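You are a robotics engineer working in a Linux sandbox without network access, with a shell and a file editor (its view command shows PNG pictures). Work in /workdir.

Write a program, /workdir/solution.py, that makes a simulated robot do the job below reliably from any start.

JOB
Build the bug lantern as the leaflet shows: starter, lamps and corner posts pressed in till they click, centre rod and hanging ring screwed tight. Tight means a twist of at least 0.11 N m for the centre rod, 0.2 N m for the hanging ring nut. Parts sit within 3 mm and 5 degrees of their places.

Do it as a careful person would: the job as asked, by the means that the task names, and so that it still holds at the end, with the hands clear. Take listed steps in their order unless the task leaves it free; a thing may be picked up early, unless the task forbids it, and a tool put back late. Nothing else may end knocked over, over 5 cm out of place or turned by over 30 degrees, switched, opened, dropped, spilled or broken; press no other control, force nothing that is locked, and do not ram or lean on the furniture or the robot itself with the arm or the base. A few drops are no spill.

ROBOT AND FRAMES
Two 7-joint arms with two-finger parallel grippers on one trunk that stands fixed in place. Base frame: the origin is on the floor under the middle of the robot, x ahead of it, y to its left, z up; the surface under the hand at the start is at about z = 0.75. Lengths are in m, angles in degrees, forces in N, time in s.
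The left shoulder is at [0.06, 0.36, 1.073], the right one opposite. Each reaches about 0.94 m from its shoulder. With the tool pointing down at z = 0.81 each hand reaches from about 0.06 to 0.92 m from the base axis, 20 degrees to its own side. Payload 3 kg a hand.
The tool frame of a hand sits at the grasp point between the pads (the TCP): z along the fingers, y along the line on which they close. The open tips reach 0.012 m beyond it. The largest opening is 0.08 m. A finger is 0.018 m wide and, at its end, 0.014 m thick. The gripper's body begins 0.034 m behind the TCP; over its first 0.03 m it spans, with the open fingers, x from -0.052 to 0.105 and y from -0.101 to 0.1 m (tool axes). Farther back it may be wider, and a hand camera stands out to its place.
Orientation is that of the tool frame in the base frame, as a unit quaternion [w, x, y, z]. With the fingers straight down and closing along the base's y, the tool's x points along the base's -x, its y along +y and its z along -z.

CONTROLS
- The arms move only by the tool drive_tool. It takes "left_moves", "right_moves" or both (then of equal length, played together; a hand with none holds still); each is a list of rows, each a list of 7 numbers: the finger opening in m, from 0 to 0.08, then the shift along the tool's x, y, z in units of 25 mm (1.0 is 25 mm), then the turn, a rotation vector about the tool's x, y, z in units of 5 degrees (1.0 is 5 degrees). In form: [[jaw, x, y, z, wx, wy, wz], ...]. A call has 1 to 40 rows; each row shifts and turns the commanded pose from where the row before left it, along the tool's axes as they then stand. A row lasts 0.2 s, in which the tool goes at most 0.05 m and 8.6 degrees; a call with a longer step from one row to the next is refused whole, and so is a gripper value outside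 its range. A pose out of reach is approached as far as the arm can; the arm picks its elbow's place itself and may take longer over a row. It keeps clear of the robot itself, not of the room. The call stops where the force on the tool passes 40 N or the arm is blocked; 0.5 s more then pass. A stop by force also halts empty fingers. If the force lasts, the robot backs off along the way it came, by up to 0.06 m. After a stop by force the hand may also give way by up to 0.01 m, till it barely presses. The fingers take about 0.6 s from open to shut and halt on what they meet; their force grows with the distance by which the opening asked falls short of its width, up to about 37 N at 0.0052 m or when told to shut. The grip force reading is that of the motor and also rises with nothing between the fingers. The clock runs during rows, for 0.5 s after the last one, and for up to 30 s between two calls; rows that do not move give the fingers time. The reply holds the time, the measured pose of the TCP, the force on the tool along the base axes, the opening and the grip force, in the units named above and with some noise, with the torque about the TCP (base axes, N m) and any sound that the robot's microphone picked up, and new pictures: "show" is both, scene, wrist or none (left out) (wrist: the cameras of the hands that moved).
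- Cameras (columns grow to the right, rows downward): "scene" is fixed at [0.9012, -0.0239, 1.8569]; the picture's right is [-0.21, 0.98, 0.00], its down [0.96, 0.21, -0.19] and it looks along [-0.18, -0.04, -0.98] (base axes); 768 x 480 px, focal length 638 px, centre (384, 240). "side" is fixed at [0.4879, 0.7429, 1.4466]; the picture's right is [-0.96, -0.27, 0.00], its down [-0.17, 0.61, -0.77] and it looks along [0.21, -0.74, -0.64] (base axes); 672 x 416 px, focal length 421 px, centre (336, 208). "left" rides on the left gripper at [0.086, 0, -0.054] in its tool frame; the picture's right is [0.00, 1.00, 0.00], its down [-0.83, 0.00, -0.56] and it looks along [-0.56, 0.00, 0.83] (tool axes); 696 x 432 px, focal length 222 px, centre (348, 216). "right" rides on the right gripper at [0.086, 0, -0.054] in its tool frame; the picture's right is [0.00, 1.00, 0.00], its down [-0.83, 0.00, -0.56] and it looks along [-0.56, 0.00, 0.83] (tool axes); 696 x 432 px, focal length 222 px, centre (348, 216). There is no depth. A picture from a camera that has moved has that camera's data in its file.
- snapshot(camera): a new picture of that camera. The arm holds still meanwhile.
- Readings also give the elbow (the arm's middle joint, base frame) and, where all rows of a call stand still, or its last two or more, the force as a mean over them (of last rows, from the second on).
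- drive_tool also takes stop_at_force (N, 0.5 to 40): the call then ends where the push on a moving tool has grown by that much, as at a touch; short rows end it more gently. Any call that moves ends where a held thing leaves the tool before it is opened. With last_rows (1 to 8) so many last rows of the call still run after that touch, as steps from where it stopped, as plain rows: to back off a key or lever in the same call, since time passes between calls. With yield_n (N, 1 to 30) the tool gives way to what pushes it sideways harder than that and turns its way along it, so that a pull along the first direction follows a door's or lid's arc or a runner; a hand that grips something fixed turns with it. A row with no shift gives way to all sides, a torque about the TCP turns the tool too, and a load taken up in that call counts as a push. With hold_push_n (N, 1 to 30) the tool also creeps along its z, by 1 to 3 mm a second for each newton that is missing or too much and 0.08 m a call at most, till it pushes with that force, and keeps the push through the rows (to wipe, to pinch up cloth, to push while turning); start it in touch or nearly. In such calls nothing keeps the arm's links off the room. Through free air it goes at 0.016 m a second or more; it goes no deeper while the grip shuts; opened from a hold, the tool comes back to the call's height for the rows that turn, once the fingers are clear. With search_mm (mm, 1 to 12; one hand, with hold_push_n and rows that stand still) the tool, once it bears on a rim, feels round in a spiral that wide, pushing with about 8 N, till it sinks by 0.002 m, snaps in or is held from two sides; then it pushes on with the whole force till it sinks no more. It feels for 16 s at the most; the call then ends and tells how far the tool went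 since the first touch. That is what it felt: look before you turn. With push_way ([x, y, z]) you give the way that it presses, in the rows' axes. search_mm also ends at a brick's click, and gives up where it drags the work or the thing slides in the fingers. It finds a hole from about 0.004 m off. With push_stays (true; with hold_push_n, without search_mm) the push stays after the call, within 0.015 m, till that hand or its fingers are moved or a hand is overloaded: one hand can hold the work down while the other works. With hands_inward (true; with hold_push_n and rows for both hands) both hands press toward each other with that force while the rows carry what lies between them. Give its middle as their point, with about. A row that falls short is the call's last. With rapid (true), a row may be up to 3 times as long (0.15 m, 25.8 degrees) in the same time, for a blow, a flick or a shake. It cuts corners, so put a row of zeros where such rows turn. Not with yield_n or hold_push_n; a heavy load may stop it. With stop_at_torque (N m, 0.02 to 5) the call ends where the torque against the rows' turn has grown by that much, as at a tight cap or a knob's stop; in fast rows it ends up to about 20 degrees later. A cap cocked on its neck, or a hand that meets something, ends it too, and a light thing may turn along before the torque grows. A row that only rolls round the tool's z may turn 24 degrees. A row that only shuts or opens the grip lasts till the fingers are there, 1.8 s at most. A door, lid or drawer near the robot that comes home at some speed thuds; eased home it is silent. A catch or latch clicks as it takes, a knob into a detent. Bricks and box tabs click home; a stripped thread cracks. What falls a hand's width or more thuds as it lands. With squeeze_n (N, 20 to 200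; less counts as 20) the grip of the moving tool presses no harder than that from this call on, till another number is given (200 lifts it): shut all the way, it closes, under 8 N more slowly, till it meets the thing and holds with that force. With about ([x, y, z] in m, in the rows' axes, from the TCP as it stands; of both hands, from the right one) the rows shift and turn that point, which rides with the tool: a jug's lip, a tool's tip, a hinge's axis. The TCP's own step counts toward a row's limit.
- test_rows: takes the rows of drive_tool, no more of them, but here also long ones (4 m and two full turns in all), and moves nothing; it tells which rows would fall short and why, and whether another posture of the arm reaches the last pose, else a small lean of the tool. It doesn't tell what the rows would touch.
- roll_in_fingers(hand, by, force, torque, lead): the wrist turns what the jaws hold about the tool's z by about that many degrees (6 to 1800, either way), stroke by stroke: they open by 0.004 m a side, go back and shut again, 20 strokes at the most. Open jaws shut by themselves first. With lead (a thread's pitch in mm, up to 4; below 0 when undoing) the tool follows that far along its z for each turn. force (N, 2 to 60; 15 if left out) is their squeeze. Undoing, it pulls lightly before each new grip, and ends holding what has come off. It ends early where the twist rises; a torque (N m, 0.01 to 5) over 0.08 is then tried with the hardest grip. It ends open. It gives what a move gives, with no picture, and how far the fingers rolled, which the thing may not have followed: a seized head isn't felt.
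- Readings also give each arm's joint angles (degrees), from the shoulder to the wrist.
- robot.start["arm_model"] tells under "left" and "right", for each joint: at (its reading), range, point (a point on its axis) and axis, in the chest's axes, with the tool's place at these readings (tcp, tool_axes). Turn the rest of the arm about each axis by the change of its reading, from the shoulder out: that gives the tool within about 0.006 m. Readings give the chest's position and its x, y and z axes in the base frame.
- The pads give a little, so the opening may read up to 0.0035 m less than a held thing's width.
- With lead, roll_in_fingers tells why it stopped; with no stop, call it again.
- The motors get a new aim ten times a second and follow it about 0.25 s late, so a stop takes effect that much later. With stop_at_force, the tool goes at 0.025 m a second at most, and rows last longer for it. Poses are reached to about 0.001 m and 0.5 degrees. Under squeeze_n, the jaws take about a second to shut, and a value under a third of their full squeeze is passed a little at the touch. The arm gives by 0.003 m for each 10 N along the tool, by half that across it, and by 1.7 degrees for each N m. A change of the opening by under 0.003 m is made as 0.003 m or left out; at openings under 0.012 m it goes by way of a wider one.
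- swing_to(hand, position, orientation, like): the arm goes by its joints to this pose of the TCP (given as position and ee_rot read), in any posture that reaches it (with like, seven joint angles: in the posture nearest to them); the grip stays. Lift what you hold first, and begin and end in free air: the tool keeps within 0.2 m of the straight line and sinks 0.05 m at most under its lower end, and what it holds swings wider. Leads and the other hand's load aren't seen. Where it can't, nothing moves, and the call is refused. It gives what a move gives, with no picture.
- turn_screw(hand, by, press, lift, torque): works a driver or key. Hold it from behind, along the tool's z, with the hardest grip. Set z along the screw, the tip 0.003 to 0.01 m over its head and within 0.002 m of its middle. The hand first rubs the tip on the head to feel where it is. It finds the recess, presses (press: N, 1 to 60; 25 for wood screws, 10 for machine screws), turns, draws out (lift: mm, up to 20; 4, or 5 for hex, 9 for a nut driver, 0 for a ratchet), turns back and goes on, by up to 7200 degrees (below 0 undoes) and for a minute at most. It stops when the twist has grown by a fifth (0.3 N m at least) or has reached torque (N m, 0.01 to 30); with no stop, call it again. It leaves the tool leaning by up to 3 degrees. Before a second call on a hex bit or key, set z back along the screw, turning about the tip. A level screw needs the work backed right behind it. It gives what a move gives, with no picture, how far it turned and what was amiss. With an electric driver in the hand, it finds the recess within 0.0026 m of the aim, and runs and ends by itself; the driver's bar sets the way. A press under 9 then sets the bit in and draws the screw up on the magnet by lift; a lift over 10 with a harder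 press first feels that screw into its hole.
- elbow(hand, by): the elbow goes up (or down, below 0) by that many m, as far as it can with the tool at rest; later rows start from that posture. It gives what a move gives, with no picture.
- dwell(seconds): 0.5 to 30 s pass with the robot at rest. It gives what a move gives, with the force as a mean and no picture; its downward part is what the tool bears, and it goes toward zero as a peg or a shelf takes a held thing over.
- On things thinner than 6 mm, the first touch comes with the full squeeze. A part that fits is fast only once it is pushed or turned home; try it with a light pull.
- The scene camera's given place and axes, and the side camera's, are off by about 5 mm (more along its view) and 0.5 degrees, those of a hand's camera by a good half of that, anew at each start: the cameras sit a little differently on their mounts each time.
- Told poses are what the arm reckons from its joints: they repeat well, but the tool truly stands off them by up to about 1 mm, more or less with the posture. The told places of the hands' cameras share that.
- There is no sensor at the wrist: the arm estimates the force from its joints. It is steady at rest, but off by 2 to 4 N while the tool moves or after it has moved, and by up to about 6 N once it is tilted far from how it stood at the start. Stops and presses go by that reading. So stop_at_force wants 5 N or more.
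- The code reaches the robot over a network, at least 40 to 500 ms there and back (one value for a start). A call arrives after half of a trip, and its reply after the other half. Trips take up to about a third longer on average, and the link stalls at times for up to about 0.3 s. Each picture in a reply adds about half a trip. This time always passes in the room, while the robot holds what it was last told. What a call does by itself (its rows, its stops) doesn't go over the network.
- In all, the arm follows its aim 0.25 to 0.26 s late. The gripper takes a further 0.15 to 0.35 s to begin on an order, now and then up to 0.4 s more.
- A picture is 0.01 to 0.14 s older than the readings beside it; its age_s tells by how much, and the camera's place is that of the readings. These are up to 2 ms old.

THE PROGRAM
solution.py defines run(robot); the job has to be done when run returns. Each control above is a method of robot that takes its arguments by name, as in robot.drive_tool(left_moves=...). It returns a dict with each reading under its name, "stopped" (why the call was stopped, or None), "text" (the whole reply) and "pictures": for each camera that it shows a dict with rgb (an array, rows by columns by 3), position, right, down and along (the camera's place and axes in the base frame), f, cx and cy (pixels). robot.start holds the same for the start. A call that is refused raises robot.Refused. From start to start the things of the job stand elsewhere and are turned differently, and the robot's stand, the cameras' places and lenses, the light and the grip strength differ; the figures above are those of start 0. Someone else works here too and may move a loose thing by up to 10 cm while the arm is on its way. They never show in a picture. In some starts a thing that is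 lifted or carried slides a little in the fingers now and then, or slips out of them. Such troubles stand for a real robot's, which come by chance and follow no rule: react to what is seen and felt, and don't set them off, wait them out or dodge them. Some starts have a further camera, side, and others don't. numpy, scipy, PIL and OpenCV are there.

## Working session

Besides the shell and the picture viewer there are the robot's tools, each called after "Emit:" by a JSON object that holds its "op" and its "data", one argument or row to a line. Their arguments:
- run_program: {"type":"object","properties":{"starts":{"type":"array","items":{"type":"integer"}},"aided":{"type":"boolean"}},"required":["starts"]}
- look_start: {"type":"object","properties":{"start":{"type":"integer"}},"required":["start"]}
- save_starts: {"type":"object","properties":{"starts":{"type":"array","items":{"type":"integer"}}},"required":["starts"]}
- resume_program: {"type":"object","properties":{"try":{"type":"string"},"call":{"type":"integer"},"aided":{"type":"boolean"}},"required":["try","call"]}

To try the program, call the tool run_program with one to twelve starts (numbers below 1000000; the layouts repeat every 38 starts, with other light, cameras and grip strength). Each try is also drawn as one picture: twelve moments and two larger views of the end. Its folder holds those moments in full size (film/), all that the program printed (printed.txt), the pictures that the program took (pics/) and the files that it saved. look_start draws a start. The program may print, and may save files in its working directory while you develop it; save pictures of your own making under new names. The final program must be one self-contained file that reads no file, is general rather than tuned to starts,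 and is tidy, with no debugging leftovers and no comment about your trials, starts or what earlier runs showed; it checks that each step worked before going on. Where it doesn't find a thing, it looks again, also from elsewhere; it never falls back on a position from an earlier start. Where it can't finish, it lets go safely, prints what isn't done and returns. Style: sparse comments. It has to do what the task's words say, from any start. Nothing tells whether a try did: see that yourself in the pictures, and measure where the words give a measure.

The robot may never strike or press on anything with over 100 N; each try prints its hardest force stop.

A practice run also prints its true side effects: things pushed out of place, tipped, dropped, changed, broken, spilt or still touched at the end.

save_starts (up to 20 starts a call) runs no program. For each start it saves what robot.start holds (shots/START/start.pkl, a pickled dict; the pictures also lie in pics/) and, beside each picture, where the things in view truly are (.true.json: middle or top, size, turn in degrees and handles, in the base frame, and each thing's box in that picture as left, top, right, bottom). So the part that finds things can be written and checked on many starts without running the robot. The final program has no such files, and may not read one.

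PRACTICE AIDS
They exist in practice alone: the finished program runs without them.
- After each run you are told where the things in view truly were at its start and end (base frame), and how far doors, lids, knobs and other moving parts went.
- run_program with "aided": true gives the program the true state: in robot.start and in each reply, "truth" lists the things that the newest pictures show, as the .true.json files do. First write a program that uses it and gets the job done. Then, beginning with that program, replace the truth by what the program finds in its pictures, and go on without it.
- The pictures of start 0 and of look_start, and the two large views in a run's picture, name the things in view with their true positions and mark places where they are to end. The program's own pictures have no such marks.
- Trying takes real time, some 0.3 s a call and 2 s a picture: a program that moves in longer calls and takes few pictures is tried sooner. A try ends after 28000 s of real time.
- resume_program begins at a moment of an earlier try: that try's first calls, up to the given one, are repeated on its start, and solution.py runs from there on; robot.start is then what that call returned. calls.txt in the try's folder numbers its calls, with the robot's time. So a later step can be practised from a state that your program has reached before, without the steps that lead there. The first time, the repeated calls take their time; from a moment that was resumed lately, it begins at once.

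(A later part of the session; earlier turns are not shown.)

```bash
cd /workdir; cat src/c_vision.py
```

```text
# ---------------------------------------------------------------- vision

MOUNT = frame([86.3, 0, -54.1], Y, unit(np.array([-0.8267, 0, -0.5627])), unit(np.array([-0.5627, 0, 0.8267])))
CREDIT, GOOD, SURE = 0.55, 0.78, 0.95

# Brightness, redness and blueness of each material against the table's wood (logarithms), with their spreads.
TINTS = {GREEN: (-0.6, -0.62, 0.12, 0.4, 0.12, 0.17), BLACK: (-1.2, -0.22, 0.33, 0.3, 0.1, 0.15),
         GREY: (0.1, -0.19, 0.29, 0.33, 0.06, 0.1), WOOD: (0.0, -0.01, 0.03, 0.35, 0.06, 0.11),
         VIOLET: (0.0, -0.08, 0.82, 0.35, 0.09, 0.17), BRASS: (-0.1, 0.0, -0.6, 0.45, 0.12, 0.24),
         RED: (-0.6, 0.5, 0.22, 0.4, 0.2, 0.18)}
TINT_OF = np.array([list(TINTS).index({CREAM: GREY, STEEL: GREY, WHITE: GREY, PAD: BLACK}.get(c, c)) for c in range(11)])
GLINT = len(TINTS)


class Camera:
    def __init__(self):
        self.mount, self.wood = MOUNT, None


class View:
    """One picture. For a hand's camera it also knows the tool's pose and how far the fingers stood apart."""

    def __init__(self, picture, source, gap=None):
        self.source, self.gap, self.f = source, gap, picture['f']
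        self.centre = np.array([picture['cx'], picture['cy']]) - 0.5
        self.image = cv2.GaussianBlur(picture['rgb'].astype(np.float32), (0, 0), 0.6)
        self.size = np.array(self.image.shape[1::-1])
        axes = Rotation.from_matrix(np.column_stack([picture[k] for k in ('right', 'down', 'along')])).as_matrix()
        self.tool = frame(1000 * np.array(picture['position']), *axes.T) @ inv(MOUNT)
        self.blockers = [] if gap is None else [(PALM, self.tool)] + finger_bodies(self.tool, gap)
        if source.wood is None:
            pixels = self.project(np.column_stack([RNG.uniform([600, -500], [900, 500], (4000, 2)), np.full(4000, TABLE)]))
            colours = np.log(sample(self.image, pixels[self.shows(pixels)][None])[0] + 8)
            order = np.argsort(colours[:, 2] - colours[:, 0])
            source.wood = np.median(colours[order[:len(order) // 3]], axis=0)

    @property
    def camera(self):
        return self.tool @ self.source.mount

    def tints(self):
        """For each pixel, how likely it shows each material, in per cent."""
        r, g, b = np.moveaxis(np.log(self.image + 8) - self.source.wood, 2, 0).astype(np.float32)
        traits = (r + g + b) / 3, r - g, b - g
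        odds = np.array([(1 + sum(((traits[k] - t[k]) / t[k + 3]) ** 2 for k in range(3)) / 6) ** -4.5 for t in TINTS.values()])
        return (100 * odds / (odds.sum(0) + 1e-3)).astype(np.uint8)

    def relief(self, bodies):
        """For each pixel, how high above the table it meets the hands or these bodies."""
        pixels = np.stack(np.meshgrid(*[np.arange(1.5, n, 4) for n in self.size]), -1)
        rays = self.rays(pixels.reshape(-1, 2))
        depth, _, _, owner = cast(self.camera[:3, 3], rays, self.blockers + bodies)
        height = (self.camera[2, 3] + depth * rays[:, 2] - TABLE) * (owner >= 0)
        return cv2.resize(cv2.dilate(height.reshape(pixels.shape[:2]), np.ones((2, 2))), tuple(self.size))

    def fresh(self, bodies, width):
        """1 for the pixels that are clear of these bodies' edges, else 0."""
        pixels = self.project(np.vstack([apply(T, shape.edges[:, 0]) for shape, T in bodies] or [np.zeros((1, 3))]))
        known = np.zeros(self.image.shape[:2], np.uint8)
        known[tuple(np.rint(pixels[self.shows(pixels)]).astype(int).T[::-1])] = 1
        return 1 - cv2.dilate(known, np.ones((width, width))).astype(np.float32)

    def glints(self, bodies):
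        """For each pixel, in per cent, how much it looks like steel: grey, with edges that are not these bodies'."""
        edges = np.minimum(1, np.hypot(*np.gradient(np.log(self.image.mean(2) + 20))) / 0.06) ** 2
        grey, fresh = self.tints[TINT_OF[[GREY, BLACK]]].sum(0, dtype=np.float32), self.fresh(bodies, 7)
        return cv2.GaussianBlur(edges * grey * fresh, (0, 0), 2) / (cv2.GaussianBlur(fresh, (0, 0), 2) + 0.3)

    def grain(self, bodies):
        """For each pixel, the way that the edges round it run, as a vector at twice their normal's angle."""
        down, right = np.gradient(np.log(self.image + 20), axis=(0, 1))
        field = ((right + 1j * down) ** 2).mean(2)
        field *= (0.6 + 0.4 * self.fresh(bodies, 5)) / (abs(field) + 0.025 ** 2)
        return cv2.GaussianBlur(np.float32(np.dstack([field.real, field.imag])), (0, 0), 1.8)

    def project(self, points):
        p = apply(inv(self.camera), points)
        return self.centre + self.f * p[..., :2] / np.maximum(p[..., 2:], 1.0)

    def rays(self, pixels):
        return unit(np.insert((pixels - self.centre) / self.f, 2, 1.0, axis=-1)) @ self.camera[:3, :3].T

    def shows(self, pixels, margin=2):
        return ((pixels > margin) & (pixels < self.size - 1 - margin)).all(-1)


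def sample(image, pixels, mode=cv2.INTER_LINEAR):
    p = pixels.astype(np.float32)
    return cv2.remap(image, p[..., 0], p[..., 1], mode, borderMode=cv2.BORDER_REPLICATE)


def across(view, points, tangents):
    pixels = view.project(points)
    step = view.project(points + 0.5 * tangents) - pixels
    return pixels, unit(step)[:, ::-1] * [1, -1], 2 * np.linalg.norm(step, axis=1)


def outline(view, shape, T, others, most=450):
    """The shape's edge points that should show in the view, with the colour step across each and a weight."""
    origin = view.camera[:3, 3]
    edges = shape.edges
    sight = edges[:, 0] - apply(inv(T), origin)
    front = np.einsum('nkj,nj->nk', edges[:, 2:], sight) < 0
    sharp = np.einsum('nj,nj->n', edges[:, 2], edges[:, 3]) < 0.75
    edges = edges[(front[:, 0] != front[:, 1]) | (sharp & front[:, 0])]
    points = apply(T, edges[:, 0])
    pixels, normals, scale = across(view, points, edges[:, 1] @ T[:3, :3].T)
    keep = np.flatnonzero(view.shows(pixels) & (RNG.random(len(edges)) < 1.2 * scale))[:4 * most]
    edges, points, pixels, normals = edges[keep], points[keep], pixels[keep], normals[keep]
    probes = np.vstack([pixels, pixels - 0.9 * normals, pixels + 0.9 * normals])
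    found = cast(origin, view.rays(probes), [(shape, T)] + others)
    depth, colour, normal, owner = (a.reshape(3, len(edges), *a.shape[1:]) for a in found)
    distance = np.linalg.norm(points - origin, axis=1)
    seen = (depth[0] > distance - 1.2) & ((owner[1] == 0) | (owner[2] == 0))
    seen &= ~((owner[1:] != 0) & (depth[1:] < distance - 4)).any(0)
    step, mean = COLOURS[colour[2]] - COLOURS[colour[1]], COLOURS[colour[2]] + COLOURS[colour[1]]
    level = np.linalg.norm(mean, axis=1, keepdims=True)
    brighter = (step * mean).sum(1, keepdims=True) / level ** 2
    by_hue = (abs(brighter) < 0.25) | ((colour[1:] == GREEN).any(0) & (colour[1:] == GREY).any(0))[:, None]
    step = step - by_hue * brighter * mean
    vague = (colour[1:] == STEEL).any(0) | ((colour[1:] == WHITE).any(0) & (abs(brighter[:, 0]) < 0.25))
    signed = (np.linalg.norm(step, axis=1) > 0.06 * level[:, 0]) & ~vague
    step = unit(step) * np.where(by_hue, 1.8, 1.0) * signed[:, None]
    crease = (normal[1] * normal[2]).sum(1) < 0.8
    weight = np.where(signed, 1.0, np.where(colour[1] != colour[2], 0.7, 0.3 * crease)) * seen
    keep = np.flatnonzero(weight)[:most]
    return edges[keep, :2], step[keep], weight[keep]


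def peaks(view, pixels, normals, steps, reach):
    """Offsets and strengths of the clearest edges on a line across each pixel."""
    offsets = np.arange(-2 * reach - 3, 2 * reach + 4) / 2
    profile = sample(view.image, pixels[:, None] + offsets[:, None] * normals[:, None], cv2.INTER_CUBIC)
    change = profile[:, 2:] - profile[:, :-2]
    signed = np.einsum('nmc,nc->nm', change, steps)
    slope = np.where(steps.any(1)[:, None], signed, np.linalg.norm(change, axis=2))
    a, b, c = slope[:, :-2], slope[:, 1:-1], slope[:, 2:]
    top = (b > a) & (b >= c) & (b > 0)
    place = offsets[2:-2] + top * 0.25 * (a - c) / np.minimum(a - 2 * b + c, -1e-6)
    relative = top * b / (np.linalg.norm(profile[:, 2:-2], axis=2) + 30)
    strength = relative ** 2 / (relative ** 2 + 0.035 ** 2)
    strength *= (0.55 + 0.45 * relative / (relative.max(1, keepdims=True) + 1e-6))
    best = np.argsort(-strength, axis=1)[:, :2 + reach // 2]
    return np.take_along_axis(place, best, 1), np.take_along_axis(strength, best, 1)


def nearest(moves, places, strengths, blur):
    error = places - moves[..., None]
    match = strengths * np.exp(-0.5 * (error / blur) ** 2)
    k = match.argmax(-1)[..., None]
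    return np.take_along_axis(error, k, -1)[..., 0], np.take_along_axis(match, k, -1)[..., 0]


def fit(shape, T, views, others, sigma, about=None, blocked=True):
    """Moves the shape onto the edges in the views. sigma says how far off it may be along and round the axes
    of the frame `about`. Returns the pose, the share of its edges that were found and the information matrix."""
    about = T @ shift(shape.middle) if about is None else about
    sigma = np.asarray(sigma, float)
    start, d, quality, information = inv(about) @ T, np.zeros(6), 0.0, np.zeros((6, 6))
    lines = None
    for stage in range(3):
        F = about @ twist(d * sigma)
        T = F @ start
        if stage < 2:
            lines = [(v, *outline(v, shape, T, others + (v.blockers if blocked else []), 600 // (len(views) + 1)))
                     for v in views]
            lines = [line for line in lines if len(line[1]) > 5]
        if not lines:
            return T, 0.0, information
        rows = []
        for view, edges, steps, weight in lines:
            points = apply(T, edges[:, 0])
            pixels, normals, _ = across(view, points, edges[:, 1] @ T[:3, :3].T)
            moved = [points + 0.1 * a for a in about[:3, :3].T]
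            moved += [points + np.radians(0.1) * np.cross(a, points - F[:3, 3]) for a in about[:3, :3].T]
            rows.append((view, pixels, normals, steps, 10 * ((view.project(np.array(moved)) - pixels) * normals).sum(2).T))
        raw = np.vstack([r[4] for r in rows])
        J, weight = raw * sigma, np.concatenate([line[3] for line in lines])
        spread = np.percentile(np.linalg.norm(J, axis=1), 85)
        reach = int(np.clip(2.5 * spread, 3, 24)) if stage == 0 else 3
        places, strengths = (np.vstack(a) for a in zip(*[peaks(*r[:4], reach) for r in rows]))
        weight = weight / weight.sum()
        tries, blurs = np.zeros((1, 6)), [1.2, 0.9, 0.7, 0.7, 0.7]
        if stage == 0:
            blur = np.clip(spread / 4, 1.0, 2.5)
            grid = np.arange(-reach, reach + 0.1, 0.5)
            table = nearest(np.tile(grid[:, None], len(J)), places, strengths, blur)[1]
            tries = RNG.normal(size=(2500, 6)) * RNG.uniform(0.4, 1.3, (2500, 1)) * (sigma > 0)
            cells = np.clip(np.rint(2 * (tries @ J.T + reach)), 0, len(grid) - 1).astype(int)
            score = table[cells, np.arange(len(J))] @ weight - 0.004 * (tries ** 2).sum(1)
            tries = np.vstack([np.zeros(6), tries[np.argsort(-score)[:15]]])
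            blurs = np.geomspace(blur, 0.8, 7)
        for blur in blurs:
            error, match = nearest(tries @ J.T, places, strengths, blur)
            w = 250 * match * weight
            H = np.einsum('kn,ni,nj->kij', w, J, J, optimize=True) + np.eye(6)
            tries = tries + np.linalg.solve(H, ((w * error) @ J - tries - d)[..., None])[..., 0]
        match = nearest(tries @ J.T, places, strengths, 0.8)[1]
        k = np.argmax(match @ weight - 0.004 * ((tries + d) ** 2).sum(1))
        d, quality = d + tries[k], match[k] @ weight
        information = raw.T @ (raw * (250 * match[k] * weight)[:, None])
    return about @ twist(d * sigma) @ start, quality, information


def colour_match(shape, T, views, others):
    """How well the pictures' colours agree with the shape where it should show."""
    points = apply(T, shape.skin[RNG.integers(len(shape.skin), size=300)] * 0.9 + 0.1 * shape.middle)
    tints, odds = [], []
    for view in views:
        pixels = view.project(points)
        pixels = pixels[view.shows(pixels)]
        _, colour, _, owner = cast(view.camera[:3, 3], view.rays(pixels), [(shape, T)] + others + view.blockers)
        column, row = np.rint(pixels[owner == 0]).astype(int).T
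        tints += list(TINT_OF[colour[owner == 0]])
        odds += list(view.tints[TINT_OF[colour[owner == 0]], row, column] / 100)
    tints, odds = np.array(tints), np.array(odds)
    return np.average(odds, weights=np.bincount(tints)[tints] ** -0.5) if len(odds) > 15 else 0.0


def contrast(shape, A, B, views, others):
    """From -1 to 1: how much better the colours suit pose A than pose B, where the two would differ."""
    points, gains = np.vstack([apply(T, shape.skin[::2] * 0.96 + 0.04 * shape.middle) for T in (A, B)]), [np.zeros(20)]
    for view in views:
        pixels = view.project(points)
        pixels = pixels[view.shows(pixels)]
        a, b = (TINT_OF[cast(view.camera[:3, 3], view.rays(pixels), [(shape, T)] + others + view.blockers)[1]] for T in (A, B))
        column, row = np.rint(pixels).astype(int).T
        gains.append((view.tints[a, row, column] / 100 - view.tints[b, row, column] / 100)[a != b])
    return np.concatenate(gains).mean()


def marks(shape, T):
    """Points in the shape with their tints, and points round it, as rows of x, y, z, tint and weight."""
    low, high = apply(T, shape.skin).min(0), apply(T, shape.skin).max(0)
    aims = apply(T, shape.skin[RNG.integers(len(shape.skin), size=900)] * 0.93 + 0.07 * shape.middle)
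    eye = (low + high) / 2 + [-170, 0, 300]
    rays = unit(aims - eye)
    depth, colour, _, owner = cast(eye, rays, [(shape, T)])
    points, tints = (eye + rays * depth[:, None])[owner == 0], np.where(colour == STEEL, GLINT, TINT_OF[colour])[owner == 0]
    share = np.bincount(tints)[tints] ** -0.8 * np.where(tints == TINT_OF[GREY], 0.25, 1)
    pick = RNG.choice(len(points), 48, p=share / share.sum())
    rows = np.column_stack([points[pick, :2], 5 * np.rint(points[pick, 2] / 5), tints[pick], np.full(48, 1 / 48)])
    flat = apply(T, shape.skin)[:, :2]
    rim = cv2.convexHull(flat.astype(np.float32))[:, 0].astype(float)
    rim = np.vstack([rim, rim[:1]])
    length = np.r_[0, np.cumsum(np.linalg.norm(np.diff(rim, axis=0), axis=1))]
    rim = np.column_stack([np.interp(np.linspace(0, length[-1], 24, endpoint=False), length, c) for c in rim.T])
    rim += 9 * unit(np.roll(rim, -1, 0) - np.roll(rim, 1, 0))[:, ::-1] * [1, -1]
    main = np.bincount(tints[pick]).argmax()
    return np.vstack([rows, np.column_stack([rim, np.full((24, 3), [10, main, -0.9 / 24])])])


def seeds(kind, views, region, others):
    """The poses on the table within the region (x0, x1, y0, y1) whose colours suit the kind best."""
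    cell, pad = 2.5, int(kind.shape.radius / 2.5) + 8
    xs, ys = (np.arange(a - pad * cell, b + pad * cell, cell) for a, b in (region[:2], region[2:]))
    size = len(xs) - 2 * pad, len(ys) - 2 * pad
    marked = [marks(kind.shape, rest) for rest in kind.rests]
    wanted, reliefs = np.unique(np.vstack(marked)[:, 2:4], axis=0), [view.relief(others) for view in views]
    layers = [[*view.tints, view.glints(others) if GLINT in wanted[:, 1] else None] for view in views]
    charts, found = {}, []
    for z in np.unique(wanted[:, 0]):
        tints = wanted[wanted[:, 0] == z, 1].astype(int)
        level, odds, weight = np.stack(np.broadcast_arrays(xs[:, None], ys, TABLE + 2 + z), -1), 0.02, 0.15
        for view, relief, layer in zip(views, reliefs, layers):
            pixels = view.project(level)
            seen = view.shows(pixels) * (sample(relief, pixels) < 12 + 0.6 * z)
            odds, weight = odds + seen / 100 * [sample(layer[tint], pixels) for tint in tints], weight + seen
        charts.update({(z, tint): cv2.GaussianBlur(np.float32(chart / weight), (0, 0), 0.8) for tint, chart in zip(tints, odds)})
    for rest, rows in zip(kind.rests, marked):
        for yaw in np.arange(-kind.swivel, kind.swivel, 90 / int(kind.shape.radius / 10 + 3)):
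            score = np.zeros(size, np.float32)
            cells = np.rint(apply(turn(Z, yaw), rows[:, :3])[:, :2] / cell).astype(int) + pad
            for (i, j), (_, _, z, tint, share) in zip(cells, rows):
                score += share * charts[z, tint][i:i + size[0], j:j + size[1]]
            tops = np.argwhere(score == cv2.dilate(score, np.ones((9, 9))))
            tops = tops[np.argsort(-score[tuple(tops.T)])[:4]]
            found += [(score[i, j], shift(xs[i + pad], ys[j + pad], TABLE + 2) @ turn(Z, yaw) @ rest) for i, j in tops]
    found.sort(key=lambda f: -f[0])
    return [T for score, T in found if score > 0.5 * found[0][0]]


def plate_seeds(kind, views, region, others):
    """The poses of a fallen plate, resting on whatever is there, whose rim and bars suit the pictures best."""
    (w, _, h), steps = kind.shape.high.max(0) - kind.shape.middle, np.linspace(-0.85, 0.85, 5)
    lines = np.array([row for side in (1, -1) for t in steps for row in ((w * side, 0, h * t, *Z), (w * t, 0, h * side, *X))]
                     + [((w - 13) * t, 0, (h - 20) * u, *Z) for t in np.linspace(-1, 1, 4) for u in (-1, 0, 1)])
    rails = np.array([p for side in (1, -1) for t in steps for p in (((w - 4) * side, 0, 0.7 * h * t), (w * t, 0, (h - 7) * side))])
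    face = np.array(list(itertools.product(np.linspace(-w, w, 7), [0], np.linspace(-h, h, 9))))
    solid, ground = skin_of(others), np.full((400, 400), TABLE, np.float32)
    np.maximum.at(ground, tuple(np.clip(np.rint(solid[:, 1::-1] / 4 + [200, 0]), 0, 399).astype(int).T), np.minimum(solid[:, 2], TABLE + 45))
    tint, n = TINT_OF[kind.shape.colours[0]], len(lines)
    charts = [np.float32(np.dstack([view.grain(others), view.relief(others), view.tints[tint] / 100])) for view in views]

    def placed(guesses):
        R = Rotation.from_euler('ZXY', guesses[:, 2:], degrees=True).as_matrix()
        p = face @ R.transpose(0, 2, 1)
        heights = sample(ground, (p[..., :2] + guesses[:, None, :2]) / 4 + [0, 200], cv2.INTER_NEAREST) - p[..., 2]
        return np.c_[guesses[:, :2], heights.max(1) + 1.5], R

    def score(guesses):
        middles, R = placed(guesses)
        points, ways = np.vstack([lines[:, :3], rails]) @ R.transpose(0, 2, 1) + middles[:, None], lines[:, 3:] @ R.transpose(0, 2, 1)
        total, count = 0, points.shape[1]
        for view, chart in zip(views, charts):
            pixels = view.project(points)
            normals = (view.project(points[:, :n] + ways) - pixels[:, :n]) @ [1j, -1]
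            found = sample(chart, pixels)
            grain = found[:, :n, :2] @ [1, 1j]
            along = (grain * (normals.conj() / abs(normals)) ** 2).real
            merit = np.hstack([np.minimum(1, 3 * along * abs(along) / (abs(grain) + 1e-3)), found[:, n:, 3] - 0.8])
            facing = np.minimum(1, 3 * abs((unit(middles - view.camera[:3, 3]) * R[..., 1]).sum(1)))
            weight = view.shows(pixels) * (found[..., 2] < points[..., 2] - TABLE + 8) * facing[:, None]
            total, count = total + (merit * weight).sum(1), count + weight.sum(1)
        return total / count

    pool = []
    for _ in range(min(24, int(np.ptp(region[:2]) * np.ptp(region[2:]) / 9000))):
        guesses = RNG.uniform([region[0], region[2], -180, 0, 0], [region[1], region[3], 180, 100, 0], (8000, 5))
        guesses[:, 4] = RNG.choice([0, 0, 90], 8000) + RNG.normal(size=8000) * guesses[:, 3] / 4
        guesses = guesses[np.argsort(-score(guesses))[:50]]
        for spread in np.geomspace(9, 2, 7):
            tries = guesses[:, None] + spread * RNG.normal(size=(50, 24, 5)) * np.linspace(0, 1, 24)[:, None] ** 0.7
            scores = score(tries.reshape(-1, 5)).reshape(50, 24)
            guesses = tries[np.arange(50), scores.argmax(1)]
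        pool += zip(scores.max(1), *placed(guesses))
    return [frame(middle, *R.T) @ shift(-kind.shape.middle) for _, middle, R in sorted(pool, key=lambda p: -p[0])]


def alike(kind, A, B, distance, angle):
    if np.linalg.norm(apply(A, kind.shape.middle) - apply(B, kind.shape.middle)) > distance:
        return False
    return max(np.trace((A @ S)[:3, :3].T @ B[:3, :3]) for S in kind.turns) > 1 + 2 * np.cos(np.radians(angle))


def clearest(views, kind, T, others, count=3):
    """The views that show most of the thing. Seen edge-on, a fallen plate would pass for any line."""
    shape = kind.shape
    points = apply(T, shape.skin[RNG.integers(len(shape.skin), size=60)] * 0.9 + 0.1 * shape.middle)

    def facing(view):
        return abs(unit(points.mean(0) - view.camera[:3, 3]) @ T[:3, 1])

    def merit(view):
        pixels = view.project(points)
        depth, _, _, owner = cast(view.camera[:3, 3], view.rays(pixels), [(shape, T)] + others + view.blockers)
        return ((owner == 0) * view.shows(pixels) / depth).sum()

    if kind.plate and kind.propped:
        views = [view for k, view in enumerate(sorted(views, key=facing, reverse=True)) if k < 2 or facing(view) > 0.3]
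    return views if len(views) <= count else sorted(views, key=merit)[-count:]


def settle(kind, T, views, others, side, height=0.3, tilt=0.1):
    """Fits a resting thing that may be so far off sideways, in height and in tilt. Returns its pose and credit."""
    shape = kind.shape
    about, views = shift(apply(T, shape.middle)), clearest(views, kind, T, others)
    T, quality, _ = fit(shape, T, views, others, [side, side, height, tilt, tilt, 60 * side / shape.radius], about)
    return T, quality / kind.quality * min(1.0, 0.25 + colour_match(shape, T, views, others))


def track(kind, T, views, others, sides=(1.5, 4, 9)):
    """Fits a resting thing near its pose, casting wider until it shows clearly."""
    best, tilt = (T, 0.0), kind.rocks if T[2, 2] < 0.999 else 0.1
    for side in sides:
        found = settle(kind, T, views, others, side, 0.3 + tilt * kind.shape.radius / 200, tilt)
        if side > 2:
            found = settle(kind, found[0], views, others, 1.2, 0.3, tilt / 2)
        best = found if found[1] > best[1] + 0.04 else best
        if best[1] > SURE:
            break
    return best


def oddness(kind, T, solid):
    """How much speaks against a pose: sinking into the table or other things, or a steep plate that nothing props up."""
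    shape, local = kind.shape, apply(inv(T), solid)
    lowest = apply(T, shape.skin)[:, 2].min()
    sunk = max(0, TABLE - 3 - lowest) / 20 * kind.propped
    if not kind.plate:
        return sunk + shape.holds(local, 2.5) / 60
    local, half = local - shape.middle, shape.high.max(0) - shape.middle
    over = (abs(local - 8 * np.sign(T[2, 1]) * Y) < half - [6, -4, 18]).all(1)
    props = (abs(local) < half + 4).all(1) & (solid[:, 2] > lowest + 13)
    return sunk + over.sum() / 60 + 0.25 * (abs(T[2, 1]) < 0.85 and not props.any())


def search(kind, views, region, others, taken=(), hints=()):
    """The likeliest pose of a thing of this kind in the region, away from the poses already taken."""
    shape, solid, tried, best = kind.shape, skin_of(others), [], (None, 0.0)
    spacing = 8 + np.ptp(shape.skin[:, :2], axis=0).min() / 2
    sigmas = [(3 + shape.radius / 35, 1.5, 60 / shape.radius), (1.8, 1, 60 / shape.radius)]

    def better(T):
        for sigma in [(5, 6, 6), (3, 3, 3), (1.5, 1.5, 1.5)] if kind.propped else sigmas:
            T, credit = settle(kind, T, views, others, *sigma)
        if kind.propped and credit > best[1]:
            credit = 0.6 * credit + 0.4 * min(settle(kind, T, [view], others, 0.5)[1] for view in clearest(views, kind, T, others))
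        credit *= 1 - min(0.5, oddness(kind, T, solid))
        return (T, credit) if credit > best[1] and not any(alike(kind, T, S, spacing, 180) for S in taken) else best

    for T in [*hints, *(plate_seeds if kind.plate else seeds)(kind, views, region, others)]:
        nearby = [S for S in tried if alike(kind, T, S, shape.radius, 180)]
        if (len(nearby) > 5 + 10 * kind.propped or any(alike(kind, T, S, spacing, 180) for S in taken)
                or any(alike(kind, T, S, 8 + shape.radius / 20, 20 - 10 * kind.propped) for S in nearby)):
            continue
        tried.append(T)
        best = better(T)
        if len(tried) - len(hints) >= (4 if best[1] > SURE + 0.15 else 8 if best[1] > GOOD + 0.15 * kind.propped else 20 + 10 * kind.propped):
            break
    for k in range(12 * kind.propped):
        if best[0] is not None and (k < 3 or best[1] < SURE + 0.1):
            jolt = twist(RNG.normal(size=6) * [4, 4, 6, 7, 7, 7]) @ turn(Y if kind.plate else Z, k % 2 * (90 if kind.plate else RNG.uniform(0, 180)))
            best = better(best[0] @ shift(shape.middle) @ jolt @ shift(-shape.middle))
    return best


def calibrate(views, base=None):
    """Finds how a hand's camera sits on its mount, from the fingers and, if it is known, the base in its pictures."""
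    source, terms = views[0].source, []

    def term(view, T, information, about, doubt):
        spread = np.linalg.inv(information + 1e-3 * np.eye(6)) + np.diag(np.square(doubt))
        return view.tool, inv(view.camera) @ about, inv(T) @ about, np.linalg.cholesky(np.linalg.inv(spread)).T

    def misses(d):
        mount, moved = MOUNT @ twist(d[:6]), twist(np.r_[d[6:9], 0, 0, d[9]])
        rows = [W @ untwist(inv(tool @ mount @ seen) @ (base @ moved if on_base else tool) @ local)
                for on_base, (tool, seen, local, W) in terms]
        return np.concatenate(rows + [d[:6] / [3, 3, 3, 0.3, 0.3, 0.3], d[6:] / [9, 9, 0.7, 9]])

    for view in views:
        pair, T = finger_pair(view.gap), view.tool
        for sigma in ([3, 3, 3, 0.1, 0.1, 0.1], [1, 1, 1, 0.2, 0.2, 0.2]):
            T, quality, information = fit(pair, T, [view], [], sigma, view.tool, blocked=False)
        if quality > 0.6:
            terms.append((False, term(view, T, information, T, [0.9, 0.3, 1.0, 0.08, 0.5, 0.08])))
        if base is not None:
            about = base @ shift(0, 0, 35)
            T, quality, information = fit(BASE, base, [view], [], [2, 2, 1, 0.25, 0.25, 0.7], about)
            if quality > 0.35:
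                terms.append((True, term(view, T, information, T @ shift(0, 0, 35), [0.5, 0.5, 0.5, 0.1, 0.1, 0.1])))
    source.mount = MOUNT @ twist(least_squares(misses, np.zeros(10), loss='soft_l1').x[:6])
```

```bash
cd /workdir; cat src/d_hand.py
```

```text
# ---------------------------------------------------------------- arms and hands

class Setback(Exception):
    """A step did not go as planned."""


class Missing(Setback):
    """A search of the whole table came to nothing."""


class Arm:
    """One arm's kinematics, for many postures at once."""

    def __init__(self, start, name):
        model = start['arm_model'][name]
        chest = frame(1000 * np.array(start['chest position']), *start['chest axes'])
        self.zero = np.array(model['at'], float)
        self.points = apply(chest, 1000 * np.array(model['point']))
        self.axes = unit(np.array(model['axis']) @ chest[:3, :3].T)
        self.tool = chest @ frame(1000 * np.array(model['tcp']), *model['tool_axes'])
        self.low, self.high = (np.array(model['range']) + [9, -9]).T
        self.low[3] = 34

    def forward(self, joints):
        """The tool's pose, and a point and the direction of each joint's axis."""
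        R, t, points, axes = np.tile(np.eye(3), (len(joints), 1, 1)), np.zeros((len(joints), 3)), [], []
        for p, a, angle in zip(self.points, self.axes, np.radians(joints - self.zero).T[:, :, None, None]):
            points.append(R @ p + t)
            axes.append(R @ a)
            K = np.cross(np.eye(3), a)
            R = R @ (np.eye(3) + np.sin(angle) * K + (1 - np.cos(angle)) * K @ K)
            t = points[-1] - R @ p
        T = np.tile(np.eye(4), (len(joints), 1, 1))
        T[:, :3, :3], T[:, :3, 3] = R, t
        return T @ self.tool, np.stack(points, 1), np.stack(axes, 1)

    def guess(self, goals):
        reach = goals[:, :3, 3] - 200 * goals[:, :3, 2] - self.points[0]
        joints = np.tile([0.0, 30, 0, 80, 0, 70, 0], (len(goals), 1))
        joints[:, 0] = np.degrees(np.arctan2(reach[:, 1], reach[:, 0])) * np.sign(self.axes[0, 2])
        T, _, axes = self.forward(joints)
        rest = Rotation.from_matrix(goals[:, :3, :3] @ T[:, :3, :3].transpose(0, 2, 1)).as_quat()
        roll = 2 * np.degrees(np.arctan2((rest[:, :3] * axes[:, 6]).sum(1), rest[:, 3]))
        middle = (self.low[6] + self.high[6]) / 2
        joints[:, 6] = np.clip(middle + wrap(roll - middle), self.low[6], self.high[6])
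        return joints

    def solve(self, goals, joints=None):
        """Joint angles for the goals, and by how much the tool then misses each."""
        joints = self.guess(goals) if joints is None else np.tile(joints, (len(goals), 1))
        for _ in range(30):
            T, points, axes = self.forward(joints)
            swing = Rotation.from_matrix(goals[:, :3, :3] @ T[:, :3, :3].transpose(0, 2, 1)).as_rotvec()
            error = np.hstack([goals[:, :3, 3] - T[:, :3, 3], 300 * swing])
            if abs(error).max() < 0.05:
                break
            J = np.concatenate([np.cross(axes, T[:, None, :3, 3] - points), 300 * axes], 2)
            for _ in range(2):
                step = np.degrees(J @ np.linalg.solve(J.transpose(0, 2, 1) @ J + 100 * np.eye(6), error[..., None]))[..., 0]
                J = J * ~((joints <= self.low) & (step < 0) | (joints >= self.high) & (step > 0))[..., None]
            step /= np.maximum(1, abs(step).max(1, keepdims=True) / 15)
            joints = np.clip(joints + step, self.low, self.high)
        return joints, np.linalg.norm(error, axis=1)

    def knuckles(self, joints):
        """Middles of balls of radius LINK that cover the wrist and the forearm."""
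        T, points, axes = self.forward(joints)
        wrist, back = points[:, 5], unit(points[:, 3] - points[:, 5])
        balls = [wrist + d * back + s * axes[:, 5] for d in (0, 90, 180, 280) for s in (-40, 40)]
        return np.stack(balls + [(wrist + T[:, :3, 3] - 207 * T[:, :3, 2]) / 2], 1)


class Hand:
    def __init__(self, robot, name):
        self.robot, self.name, self.side = robot, name, 1 if name == 'left' else -1
        self.arm, self.camera, self.jaw = Arm(robot.start, name), Camera(), 80.0
        self.part = self.grip = self.source = self.taken = None
        self.clicks = 0
        self.read(robot.start)

    def read(self, reply):
        w, x, y, z = reply[self.name + '_ee_rot']
        self.pose = frame(1000 * np.array(reply[self.name + '_position']), *Rotation.from_quat([x, y, z, w]).as_matrix().T)
        self.joints = np.array(reply[self.name + '_joint angles'])
        self.gap = 1000 * reply[self.name + '_finger_gap']
        self.force = np.array(reply[self.name + '_wrist_force'])
        self.torque = np.array(reply[self.name + '_torque'])
        self.stopped = reply['stopped'] or ''
        self.clicks += 'snap' in str(reply.get('heard'))

    def rows(self, poses, stride=45.0):
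        rows, here = [], self.pose
        for goal in poses:
            d = untwist(inv(here) @ goal)
            count = int(max(np.linalg.norm(d[:3]) / stride, np.linalg.norm(d[3:]) / 8.2)) + 1
            rows += [np.r_[d[:3] @ turn(d[3:], k / count)[:3, :3], d[3:]] / count for k in range(count)]
            here = goal
        return rows

    def scaled(self, rows):
        jaw = min(float(self.jaw), 80) / 1000
        return {self.name + '_moves': [[jaw, *(row / [25, 25, 25, 5, 5, 5]).tolist()] for row in rows]}

    def drive(self, rows, still=0, **options):
        """Plays the rows. Returns whether a stop that was asked for ended them."""
        rows = list(rows) + [np.zeros(6)] * still
        for first in range(0, len(rows), 40):
            self.read(self.robot.drive_tool(**self.scaled(rows[first:first + 40]), **options))
            if 'left the tool' in self.stopped or (self.stopped and not options):
                raise Setback(f'the {self.name} hand {self.stopped}')
            if self.stopped:
                return True
        return False

    def move(self, *poses, stride=45.0, still=0, **options):
        return self.drive(self.rows(poses, stride), still, **options)

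    def lift(self, height):
        self.move(above(self.pose, height), still=2)

    def roll(self, angle):
        count = int(abs(angle) / 23) + 1
        self.drive([np.r_[np.zeros(5), angle / count]] * count)

    def lower(self, goal, beyond, slack, force=6):
        """Comes down to the goal or until something bears. Returns how far above the goal it ended."""
        for _ in range(4):
            before = self.pose[2, 3]
            stopped = self.move(above(goal, -beyond), stop_at_force=force)
            if not stopped or self.pose[2, 3] - goal[2, 3] < slack or before - self.pose[2, 3] < 1:
                break
        return self.pose[2, 3] - goal[2, 3]

    def feel(self):
        """Feels round for the opening that the held part stands over."""
        self.drive([], 6, hold_push_n=9, search_mm=5, push_way=(-self.pose[2, :3]).tolist())

    def press(self, clicks, idle):
        """Pushes straight down, giving way sideways, until there has been a further click."""
        start, pushed = self.pose[:3, 3], np.zeros(3)
        while self.clicks == clicks and pushed[2] > -45:
            spare = 39 - np.linalg.norm(self.force)
            step = np.r_[np.clip(0.15 * (self.force - idle)[:2], -1, 1), -9 if spare < 2 else -min(3, spare / 2.5)]
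            pushed += step
            if self.move(shift(step) @ self.pose, stop_at_force=40):
                return
        self.move(shift(self.pose[:3, 3] - start - pushed) @ self.pose)

    def tug(self):
        """Whether the held part stays where it is under a light pull."""
        self.drive([], 2)
        before = self.pose[2, 3]
        self.lift(4)
        rise = self.pose[2, 3] - before
        note('  tug', round(rise, 2))  # dev
        self.lift(-4)
        return rise < 1.5

    def swing(self, goal):
        x, y, z, w = Rotation.from_matrix(goal[:3, :3]).as_quat().tolist()
        like = self.arm.solve(goal[None])[0][0].tolist()
        self.read(self.robot.swing_to(hand=self.name, position=(goal[:3, 3] / 1000).tolist(), orientation=[w, x, y, z], like=like))
        self.drive([], 2)

    def falls_short(self, poses):
        rows = self.rows(poses)
        return len(rows) <= 40 and 'short by' in self.robot.test_rows(**self.scaled(rows))['text']

    def open(self, width):
        self.jaw = width
        self.drive([], 1)

    def look(self):
        view = View(self.robot.snapshot(camera=self.name)['pictures'][self.name], self.camera, self.gap)
        self.pose = view.tool
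        return view

    def bodies(self):
        return [(BODY, self.pose)] + finger_bodies(self.pose, self.gap)
```

```bash
cd /workdir; sed -n 1,270p src/e_plan.py
```

```text
# ---------------------------------------------------------------- planning

THREAD, PITCH = 6.0, 1.0
FIRST_TURN, STROKE, NUDGE = 60.0, 180.0, 20.0
FREE_RUN = 360 * THREAD / PITCH - NUDGE
HOVER, BEARING = 55.0, 2.5
PARTNERS = {}


@dataclass(eq=False)
class Thing:
    """Its place is in the frame of its holder (a hand or another thing) if it has one; None while it is lost.
    least is the credit below which it is taken to be gone from there."""
    kind: Kind
    place: np.ndarray = None
    holder: object = None
    done: bool = False
    fallen: bool = False
    tumbled: bool = False
    turned: float = 0.0
    least: float = CREDIT
    twists: tuple = ()

    @property
    def pose(self):
        return self.place if self.holder is None else self.holder.pose @ self.place

    @property
    def known(self):
        return self.place is not None and (not isinstance(self.holder, Thing) or self.holder.known)

    @property
    def tight(self):
        """Whether the last twists that it took show it to be tight; the fewer they are, the more they must show."""
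        return any(np.mean(self.twists[-n:]) > self.kind.tight * (1 + 0.55 / np.sqrt(n)) for n in range(2, len(self.twists) + 1))

    def put(self, pose, holder=None):
        self.holder, self.place = holder, pose if holder is None else inv(holder.pose) @ pose


@dataclass(eq=False)
class Grip:
    """tool is the tool's pose in the part's frame. The jaws come at it turned by skew, and square it up as they shut;
    they stand wider than the part by `spare`. With a path the tool first goes through those eight poses. With a drag
    (x, y, angle) the fingertips only slide the part along."""
    tool: np.ndarray
    spot: Spot
    cost: float
    skew: float = 0.0
    spare: float = 12.0
    path: tuple = ()
    drag: tuple = None

    def at(self, pose):
        tool = pose @ (self.path[0] if self.path else self.tool)
        return spun(tool, tool[:3, 3], Z, self.skew) if self.skew else tool

    @property
    def opening(self):
        return min(80.0, self.spot.width + self.spare + abs(self.skew) / 2.5)

    @property
    def release(self):
        return self.spot.width + 6


@dataclass(eq=False)
class Placing:
    """seat is the part's pose in the holder's frame; the hand lets go when the part is `early` mm above it."""
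    holder: Thing
    seat: np.ndarray
    early: float
    cost: float


@functools.cache
def hand_volume(gap):
    """The boxes of the fingers and those of the rest of the hand."""
    fingers = np.array(FINGER_BOXES) + [0, 0, gap / 2, gap / 2, 0, 0]
    return np.vstack([fingers, fingers[:, [0, 1, 3, 2, 4, 5]] * [1, 1, -1, -1, 1, 1]]), np.array(HAND_BOXES) + [-2, 2] * 3


def room(points, tool, gap, most=12.0):
    """How far the hand at this pose stays from the points, up to `most`."""
    local = tool[:3, :3].T.astype(np.float32) @ points.T - (tool[:3, 3] @ tool[:3, :3]).astype(np.float32)[:, None]
    local = local[:, (local[2] < 11 + most) & (abs(local[0]) < 116 + most) & (abs(local[1]) < 106 + most)]
    fingers, body = hand_volume(round(gap))
    for boxes, p in ((fingers, local[:, abs(local[0]) < 10 + most]), (body, local[:, local[2] < most - 32])):
        x, y, z = (np.maximum(boxes[:, 2 * k, None] - p[k], p[k] - boxes[:, 2 * k + 1, None]) for k in range(3))
        most = np.maximum(np.maximum(x, y), z).min(initial=most)
    return float(most)


def headroom(tool, gap):
    """The heights of the fingers and of the rest of the hand above the table."""
    return [(boxes.reshape(-1, 3, 2) * tool[2, :3, None]).min(2).sum(1).min() + tool[2, 3] - TABLE for boxes in hand_volume(round(gap))]


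def pointing(target, way, lean):
    """A pose at the target whose camera and wrist lie toward the horizontal direction `way`."""
    return shift(target) @ turn(Z, np.degrees(np.arctan2(way[1], way[0]))) @ turn(Y, lean) @ turn(X, 180)


def dragged(tool, move):
    """The stages of a shift along x and y with a turn about the tool, as transforms in the base frame."""
    return [shift(s * move[0], s * move[1], 0) @ spun(UP, tool[:3, 3], Z, s * move[2]) for s in np.arange(1, 9) / 8]


def all_grips(kind, pose=UP):
    level = np.cross(Z, pose[:3, 2]) @ pose[:3, :3]
    levelled = turn(Z, np.degrees(np.arctan2(level[1], level[0])) if np.linalg.norm(level) > 0.3 else 0)
    leans = [turn(Y, lean) @ turn(X, 180) for lean in (*range(-180, 180, 15), -127, -53, -10, 10, 53, 127)]
    return [Grip(shift(spot.x, 0, spot.z) @ (levelled if spot.spins is ROUND else UP) @ spin @ lean, spot, spot.cost)
            for spot in kind.spots for spin in spot.spins for lean in leans]


def rims(shape, pose):
    """For each edge of a plate: a frame at the middle of its underside, with y along the plate's upper normal and z
    toward the opposite edge; its length; and how far off that edge is."""
    half, normal = shape.high.max(0) - shape.middle, pose[:3, 1] * np.sign(pose[2, 1] + 1e-9)
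    for k, sign in itertools.product((0, 2), (1, -1)):
        inward = sign * pose[:3, k]
        middle = apply(pose, shape.middle) - half[k] * inward - 1.5 * normal
        yield frame(middle, np.cross(normal, inward), normal, inward), 2 * half[2 - k], 2 * half[k]


def scoop(edge, span, depth, first, last, floor):
    """How to raise a plate's edge on one pad, that reaches `depth` past it, while the hand leans from `first` to `last`.
    Returns the tool's poses and the opening."""
    slope = angle_between(edge[:3, 2], Z) - 90
    sink = np.clip(apply(edge, [0, 0, span])[2] - floor, 0, 20) * (slope < 45)
    rise, askew = max(0, 80 - last - slope), np.radians(np.clip(90 - slope - first, 0, 80))
    opening, poses = min(80, max(18, (8 + depth * np.sin(askew)) / np.cos(askew))), []
    for s in np.linspace(0, 1, 7):
        raised = above(edge, -s * sink) @ shift(0, 0, span) @ turn(X, s * rise) @ shift(0, 0, -span)
        lean = first + min(1, 2 * s) * (last - first)
        poses.append(raised @ turn(X, max(0, 90 - slope - s * rise - lean)) @ shift(0, opening / 2, depth - 10))
    inward = np.r_[unit(poses[0][:2, 1]), 0]
    return [shift(-(4 + depth / 3) * inward) @ poses[0]] + [shift(2 * inward) @ T for T in poses], opening


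def standing(kind, grip, leeway):
    """How the part has to be tilted for the hand to stand it up with this grip; None if that cannot be done.
    With leeway the hand may let go so much higher, and lean so much farther."""
    for tilt in (0, kind.rights):
        pose = turn(unit(np.cross(Z, grip.tool[:3, 2])), tilt)
        tool = above(pose, TABLE - apply(pose, kind.shape.skin)[:, 2].min()) @ grip.tool
        fingers, body = headroom(tool, grip.release)
        if angle_between(tool[:3, 2], -Z) < 56 + leeway and max(2 - fingers, 8 - body) < leeway:
            return pose
    return None


def apart_on(kind, held, grip):
    """Whether the other hand can come to this grip on a held part, and the first draw back, without touching."""
    pairs = [(skin_of([(BODY, a.tool)] + finger_bodies(a.tool, a.opening)), b) for a, b in ((held, grip), (grip, held))]
    return room(kind.shape.skin, grip.tool, grip.opening) > 2 and all(
        room(points, g.tool @ shift(0, 0, -back), g.opening) > 9 for back in (0, 25, 50) for points, g in pairs)


@functools.cache
def end_grips(kind):
    """The grips from either end. A grid's have to lean, for the hand to clear the rod."""
    ends, most = {S[2, 2] > 0: S for S in kind.turns}.values(), 31 if kind.shape is GRID else 1
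    grips = [g for g in all_grips(kind) if angle_between(g.tool[:3, 2], -Z) < most and g.cost < 10]
    return [replace(g, tool=S @ g.tool) for g in grips for S in ends] if kind.long else []


def partners(kind, held, grips):
    """Those of the grips by which the other hand can take over a part that is held from the side."""
    for grip in grips:
        key = grip, *np.round(held.tool[:3] * [10, 10, 10, 0.2]).ravel()
        if key not in PARTNERS:
            PARTNERS[key] = (abs(grip.tool[:3, 2] @ held.tool[:3, 2]) < 0.65 and np.linalg.norm((grip.tool - held.tool)[:3, 3]) > 35
                             and apart_on(kind, held, grip))
        if PARTNERS[key]:
            yield grip


class Planner:
    def __init__(self, hands, things):
        self.hands, self.things, self.failed, self.middle = hands, things, [], 0.0
        self.base, self.rack, self.tray, self.leaflet, *self.parts = things

    def other(self, hand):
        return self.hands[hand is self.hands[0]]

    def bodies(self, *without):
        return [(t.kind.shape, t.pose) for t in self.things if t.known and t not in without and t.holder not in without]

    def has_failed(self, hand, pose):
        """Whether the hand has come to grief at this pose, or over it."""
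        return any(h is hand and np.linalg.norm((T - pose)[:2, 3]) + apart(T, pose)[1] < 8 and -5 < (T - pose)[2, 3] < 130
                   for h, T in self.failed)

    def strain(self, hand, tools, gaps, points, stroke=0.0, lean=64.0):
        """How awkward each pose is for the hand, coming down from above; infinite where it cannot be done."""
        leans = angle_between(tools[:, :3, 2], -Z)
        costs, upright = np.full(len(tools), np.inf), np.flatnonzero(leans < lean)
        if not len(upright):
            return costs
        keys = np.c_[tools[upright].reshape(-1, 16), gaps[upright]].round(2) + 0.0
        _, first, back = np.unique(keys, axis=0, return_index=True, return_inverse=True)
        poses, gaps = tools[upright[first]], gaps[upright[first]]
        joints, miss = hand.arm.solve(poses)
        end, balls = joints[:, 6] - hand.side * stroke, hand.arm.knuckles(joints)
        links = np.minimum(cKDTree(points).query(balls, distance_upper_bound=LINK + 30)[0], balls[..., 2] - TABLE).min(1) - LINK
        margin = np.minimum(joints - hand.arm.low, hand.arm.high - joints)
        found = np.maximum(0, [15, 15, 15, 22, 15, 15, 15] - margin).sum(1) / 7 + abs(joints[:, 6] - hand.joints[6]) / 500
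        found += np.maximum(0, -hand.side * poses[:, 1, 3] - 120) / 20
        found[(miss > 1) | (links < 0) | (end < hand.arm.low[6]) | (end > hand.arm.high[6])] = np.inf
        near = points[np.linalg.norm(points[:, :2] - poses[:, :2, 3].mean(0), axis=1) < 330]
        for i in np.flatnonzero(found < np.inf):
            fingers, body = headroom(poses[i], gaps[i])
            free = 0.0 if fingers < 1 or self.has_failed(hand, poses[i]) else min(body, 12.0)
            for height in (0, 14, 40):
                free = room(near, above(poses[i], height), gaps[i], free) if free > 0.5 else free
            found[i] += 6 / (free + 0.5) + 12 / (links[i] + 4) if free > 0.5 else np.inf
        costs[upright] = found[back.ravel()] + leans[upright] / 30 + np.maximum(0, leans[upright] - 50) / 5
        return costs

    @staticmethod
    def floor(part, pose):
        return apply(pose, part.kind.shape.skin)[:, 2].min() - TABLE

    def reaches(self, part, skews=(18, -18, 30, -30)):
        """The grips on a resting part that come from above with level jaws and keep off its support."""
        pose, floor, grips = part.pose, self.floor(part, part.pose), []
        slant, extras, spares = (0.3, (0, 4, 8, 11.5), (12, 6)) if part.fallen else (0.14, (0, 4), (12,))
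        for grip in all_grips(part.kind.fallen if part.fallen else part.kind, pose):
            tool = pose @ grip.tool
            if tool[2, 2] < -0.45 and abs(tool[2, 1]) < slant:
                finger = headroom(tool, grip.opening)[0]
                lift = max(0, floor + 2.2 - finger)
                turns = (0, *skews) if grip.spot.amid and abs(pose[2, 2]) < 0.2 else (0,)
                grips += [Grip(inv(pose) @ above(tool, lift + extra), grip.spot,
                               grip.cost + extra ** 2 / 12 + (skew / 9) ** 2 + (12 - spare) / 2, skew, spare)
                          for extra, skew, spare in itertools.product(extras if finger < floor + 8 else (0,), turns, spares)
                          if lift + extra < 15]
        return grips

    def passable(self, hand, part, grips):
        """Those of the grips for whose path the hand has room all the way."""
        grips = self.ranked(hand, grips, part)
        stages = np.reshape([part.pose @ T for g in grips for T in g.path[1::2]], (-1, 4, 4))
        costs = self.strain(hand, stages, np.repeat([g.opening for g in grips], 4), skin_of(self.bodies(part)))
        return [replace(g, cost=(g.cost + c) / 2 + 8) for g, c in zip(grips, costs.reshape(-1, 4).max(1)) if c < np.inf]

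    def scoops(self, hand, part):
        """Grips that begin with a finger slipped under an edge of a fallen plate."""
        pose, grips = part.pose, []
        for rim, length, span in rims(part.kind.shape, pose):
            if rim[2, 2] > 0.15 or abs(rim[2, 0]) > 0.6:
                continue
            for along, depth, (first, last), spin in itertools.product(
                    np.linspace(-1, 1, 15) * (length / 2 - 4), (12, 9, 6), ((22, 42), (22, 30), (15, 30), (8, 8)), HALVES):
                edge = rim @ shift(along, 0, 0)
                path, opening = scoop(edge, span, depth, first, last, TABLE + 4)
                cost = abs(along) / 15 + max(0, abs(along) + 9 - length / 2) + (12 - depth) + (22 - first) / 2 + (42 - last) / 12
                grips.append(Grip(inv(pose) @ edge @ shift(0, 1.5, depth - 7) @ spin, Spot(along, 0, 3, HALVES), cost,
                                  spare=opening - 3, path=tuple(inv(pose) @ T @ spin for T in path)))
        return self.passable(hand, part, grips)

    def shoves(self, hand, part):
        """Ways to push a fallen plate along, with a finger at its side, until a corner stands clear."""
        start, points, ways = part.pose, skin_of(self.bodies(part)), []
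        for (rim, length, span), distance in itertools.product(rims(part.kind.shape, start), (18, 27, 38)):
            x, y, z = apply(inv(rim), points).T
```

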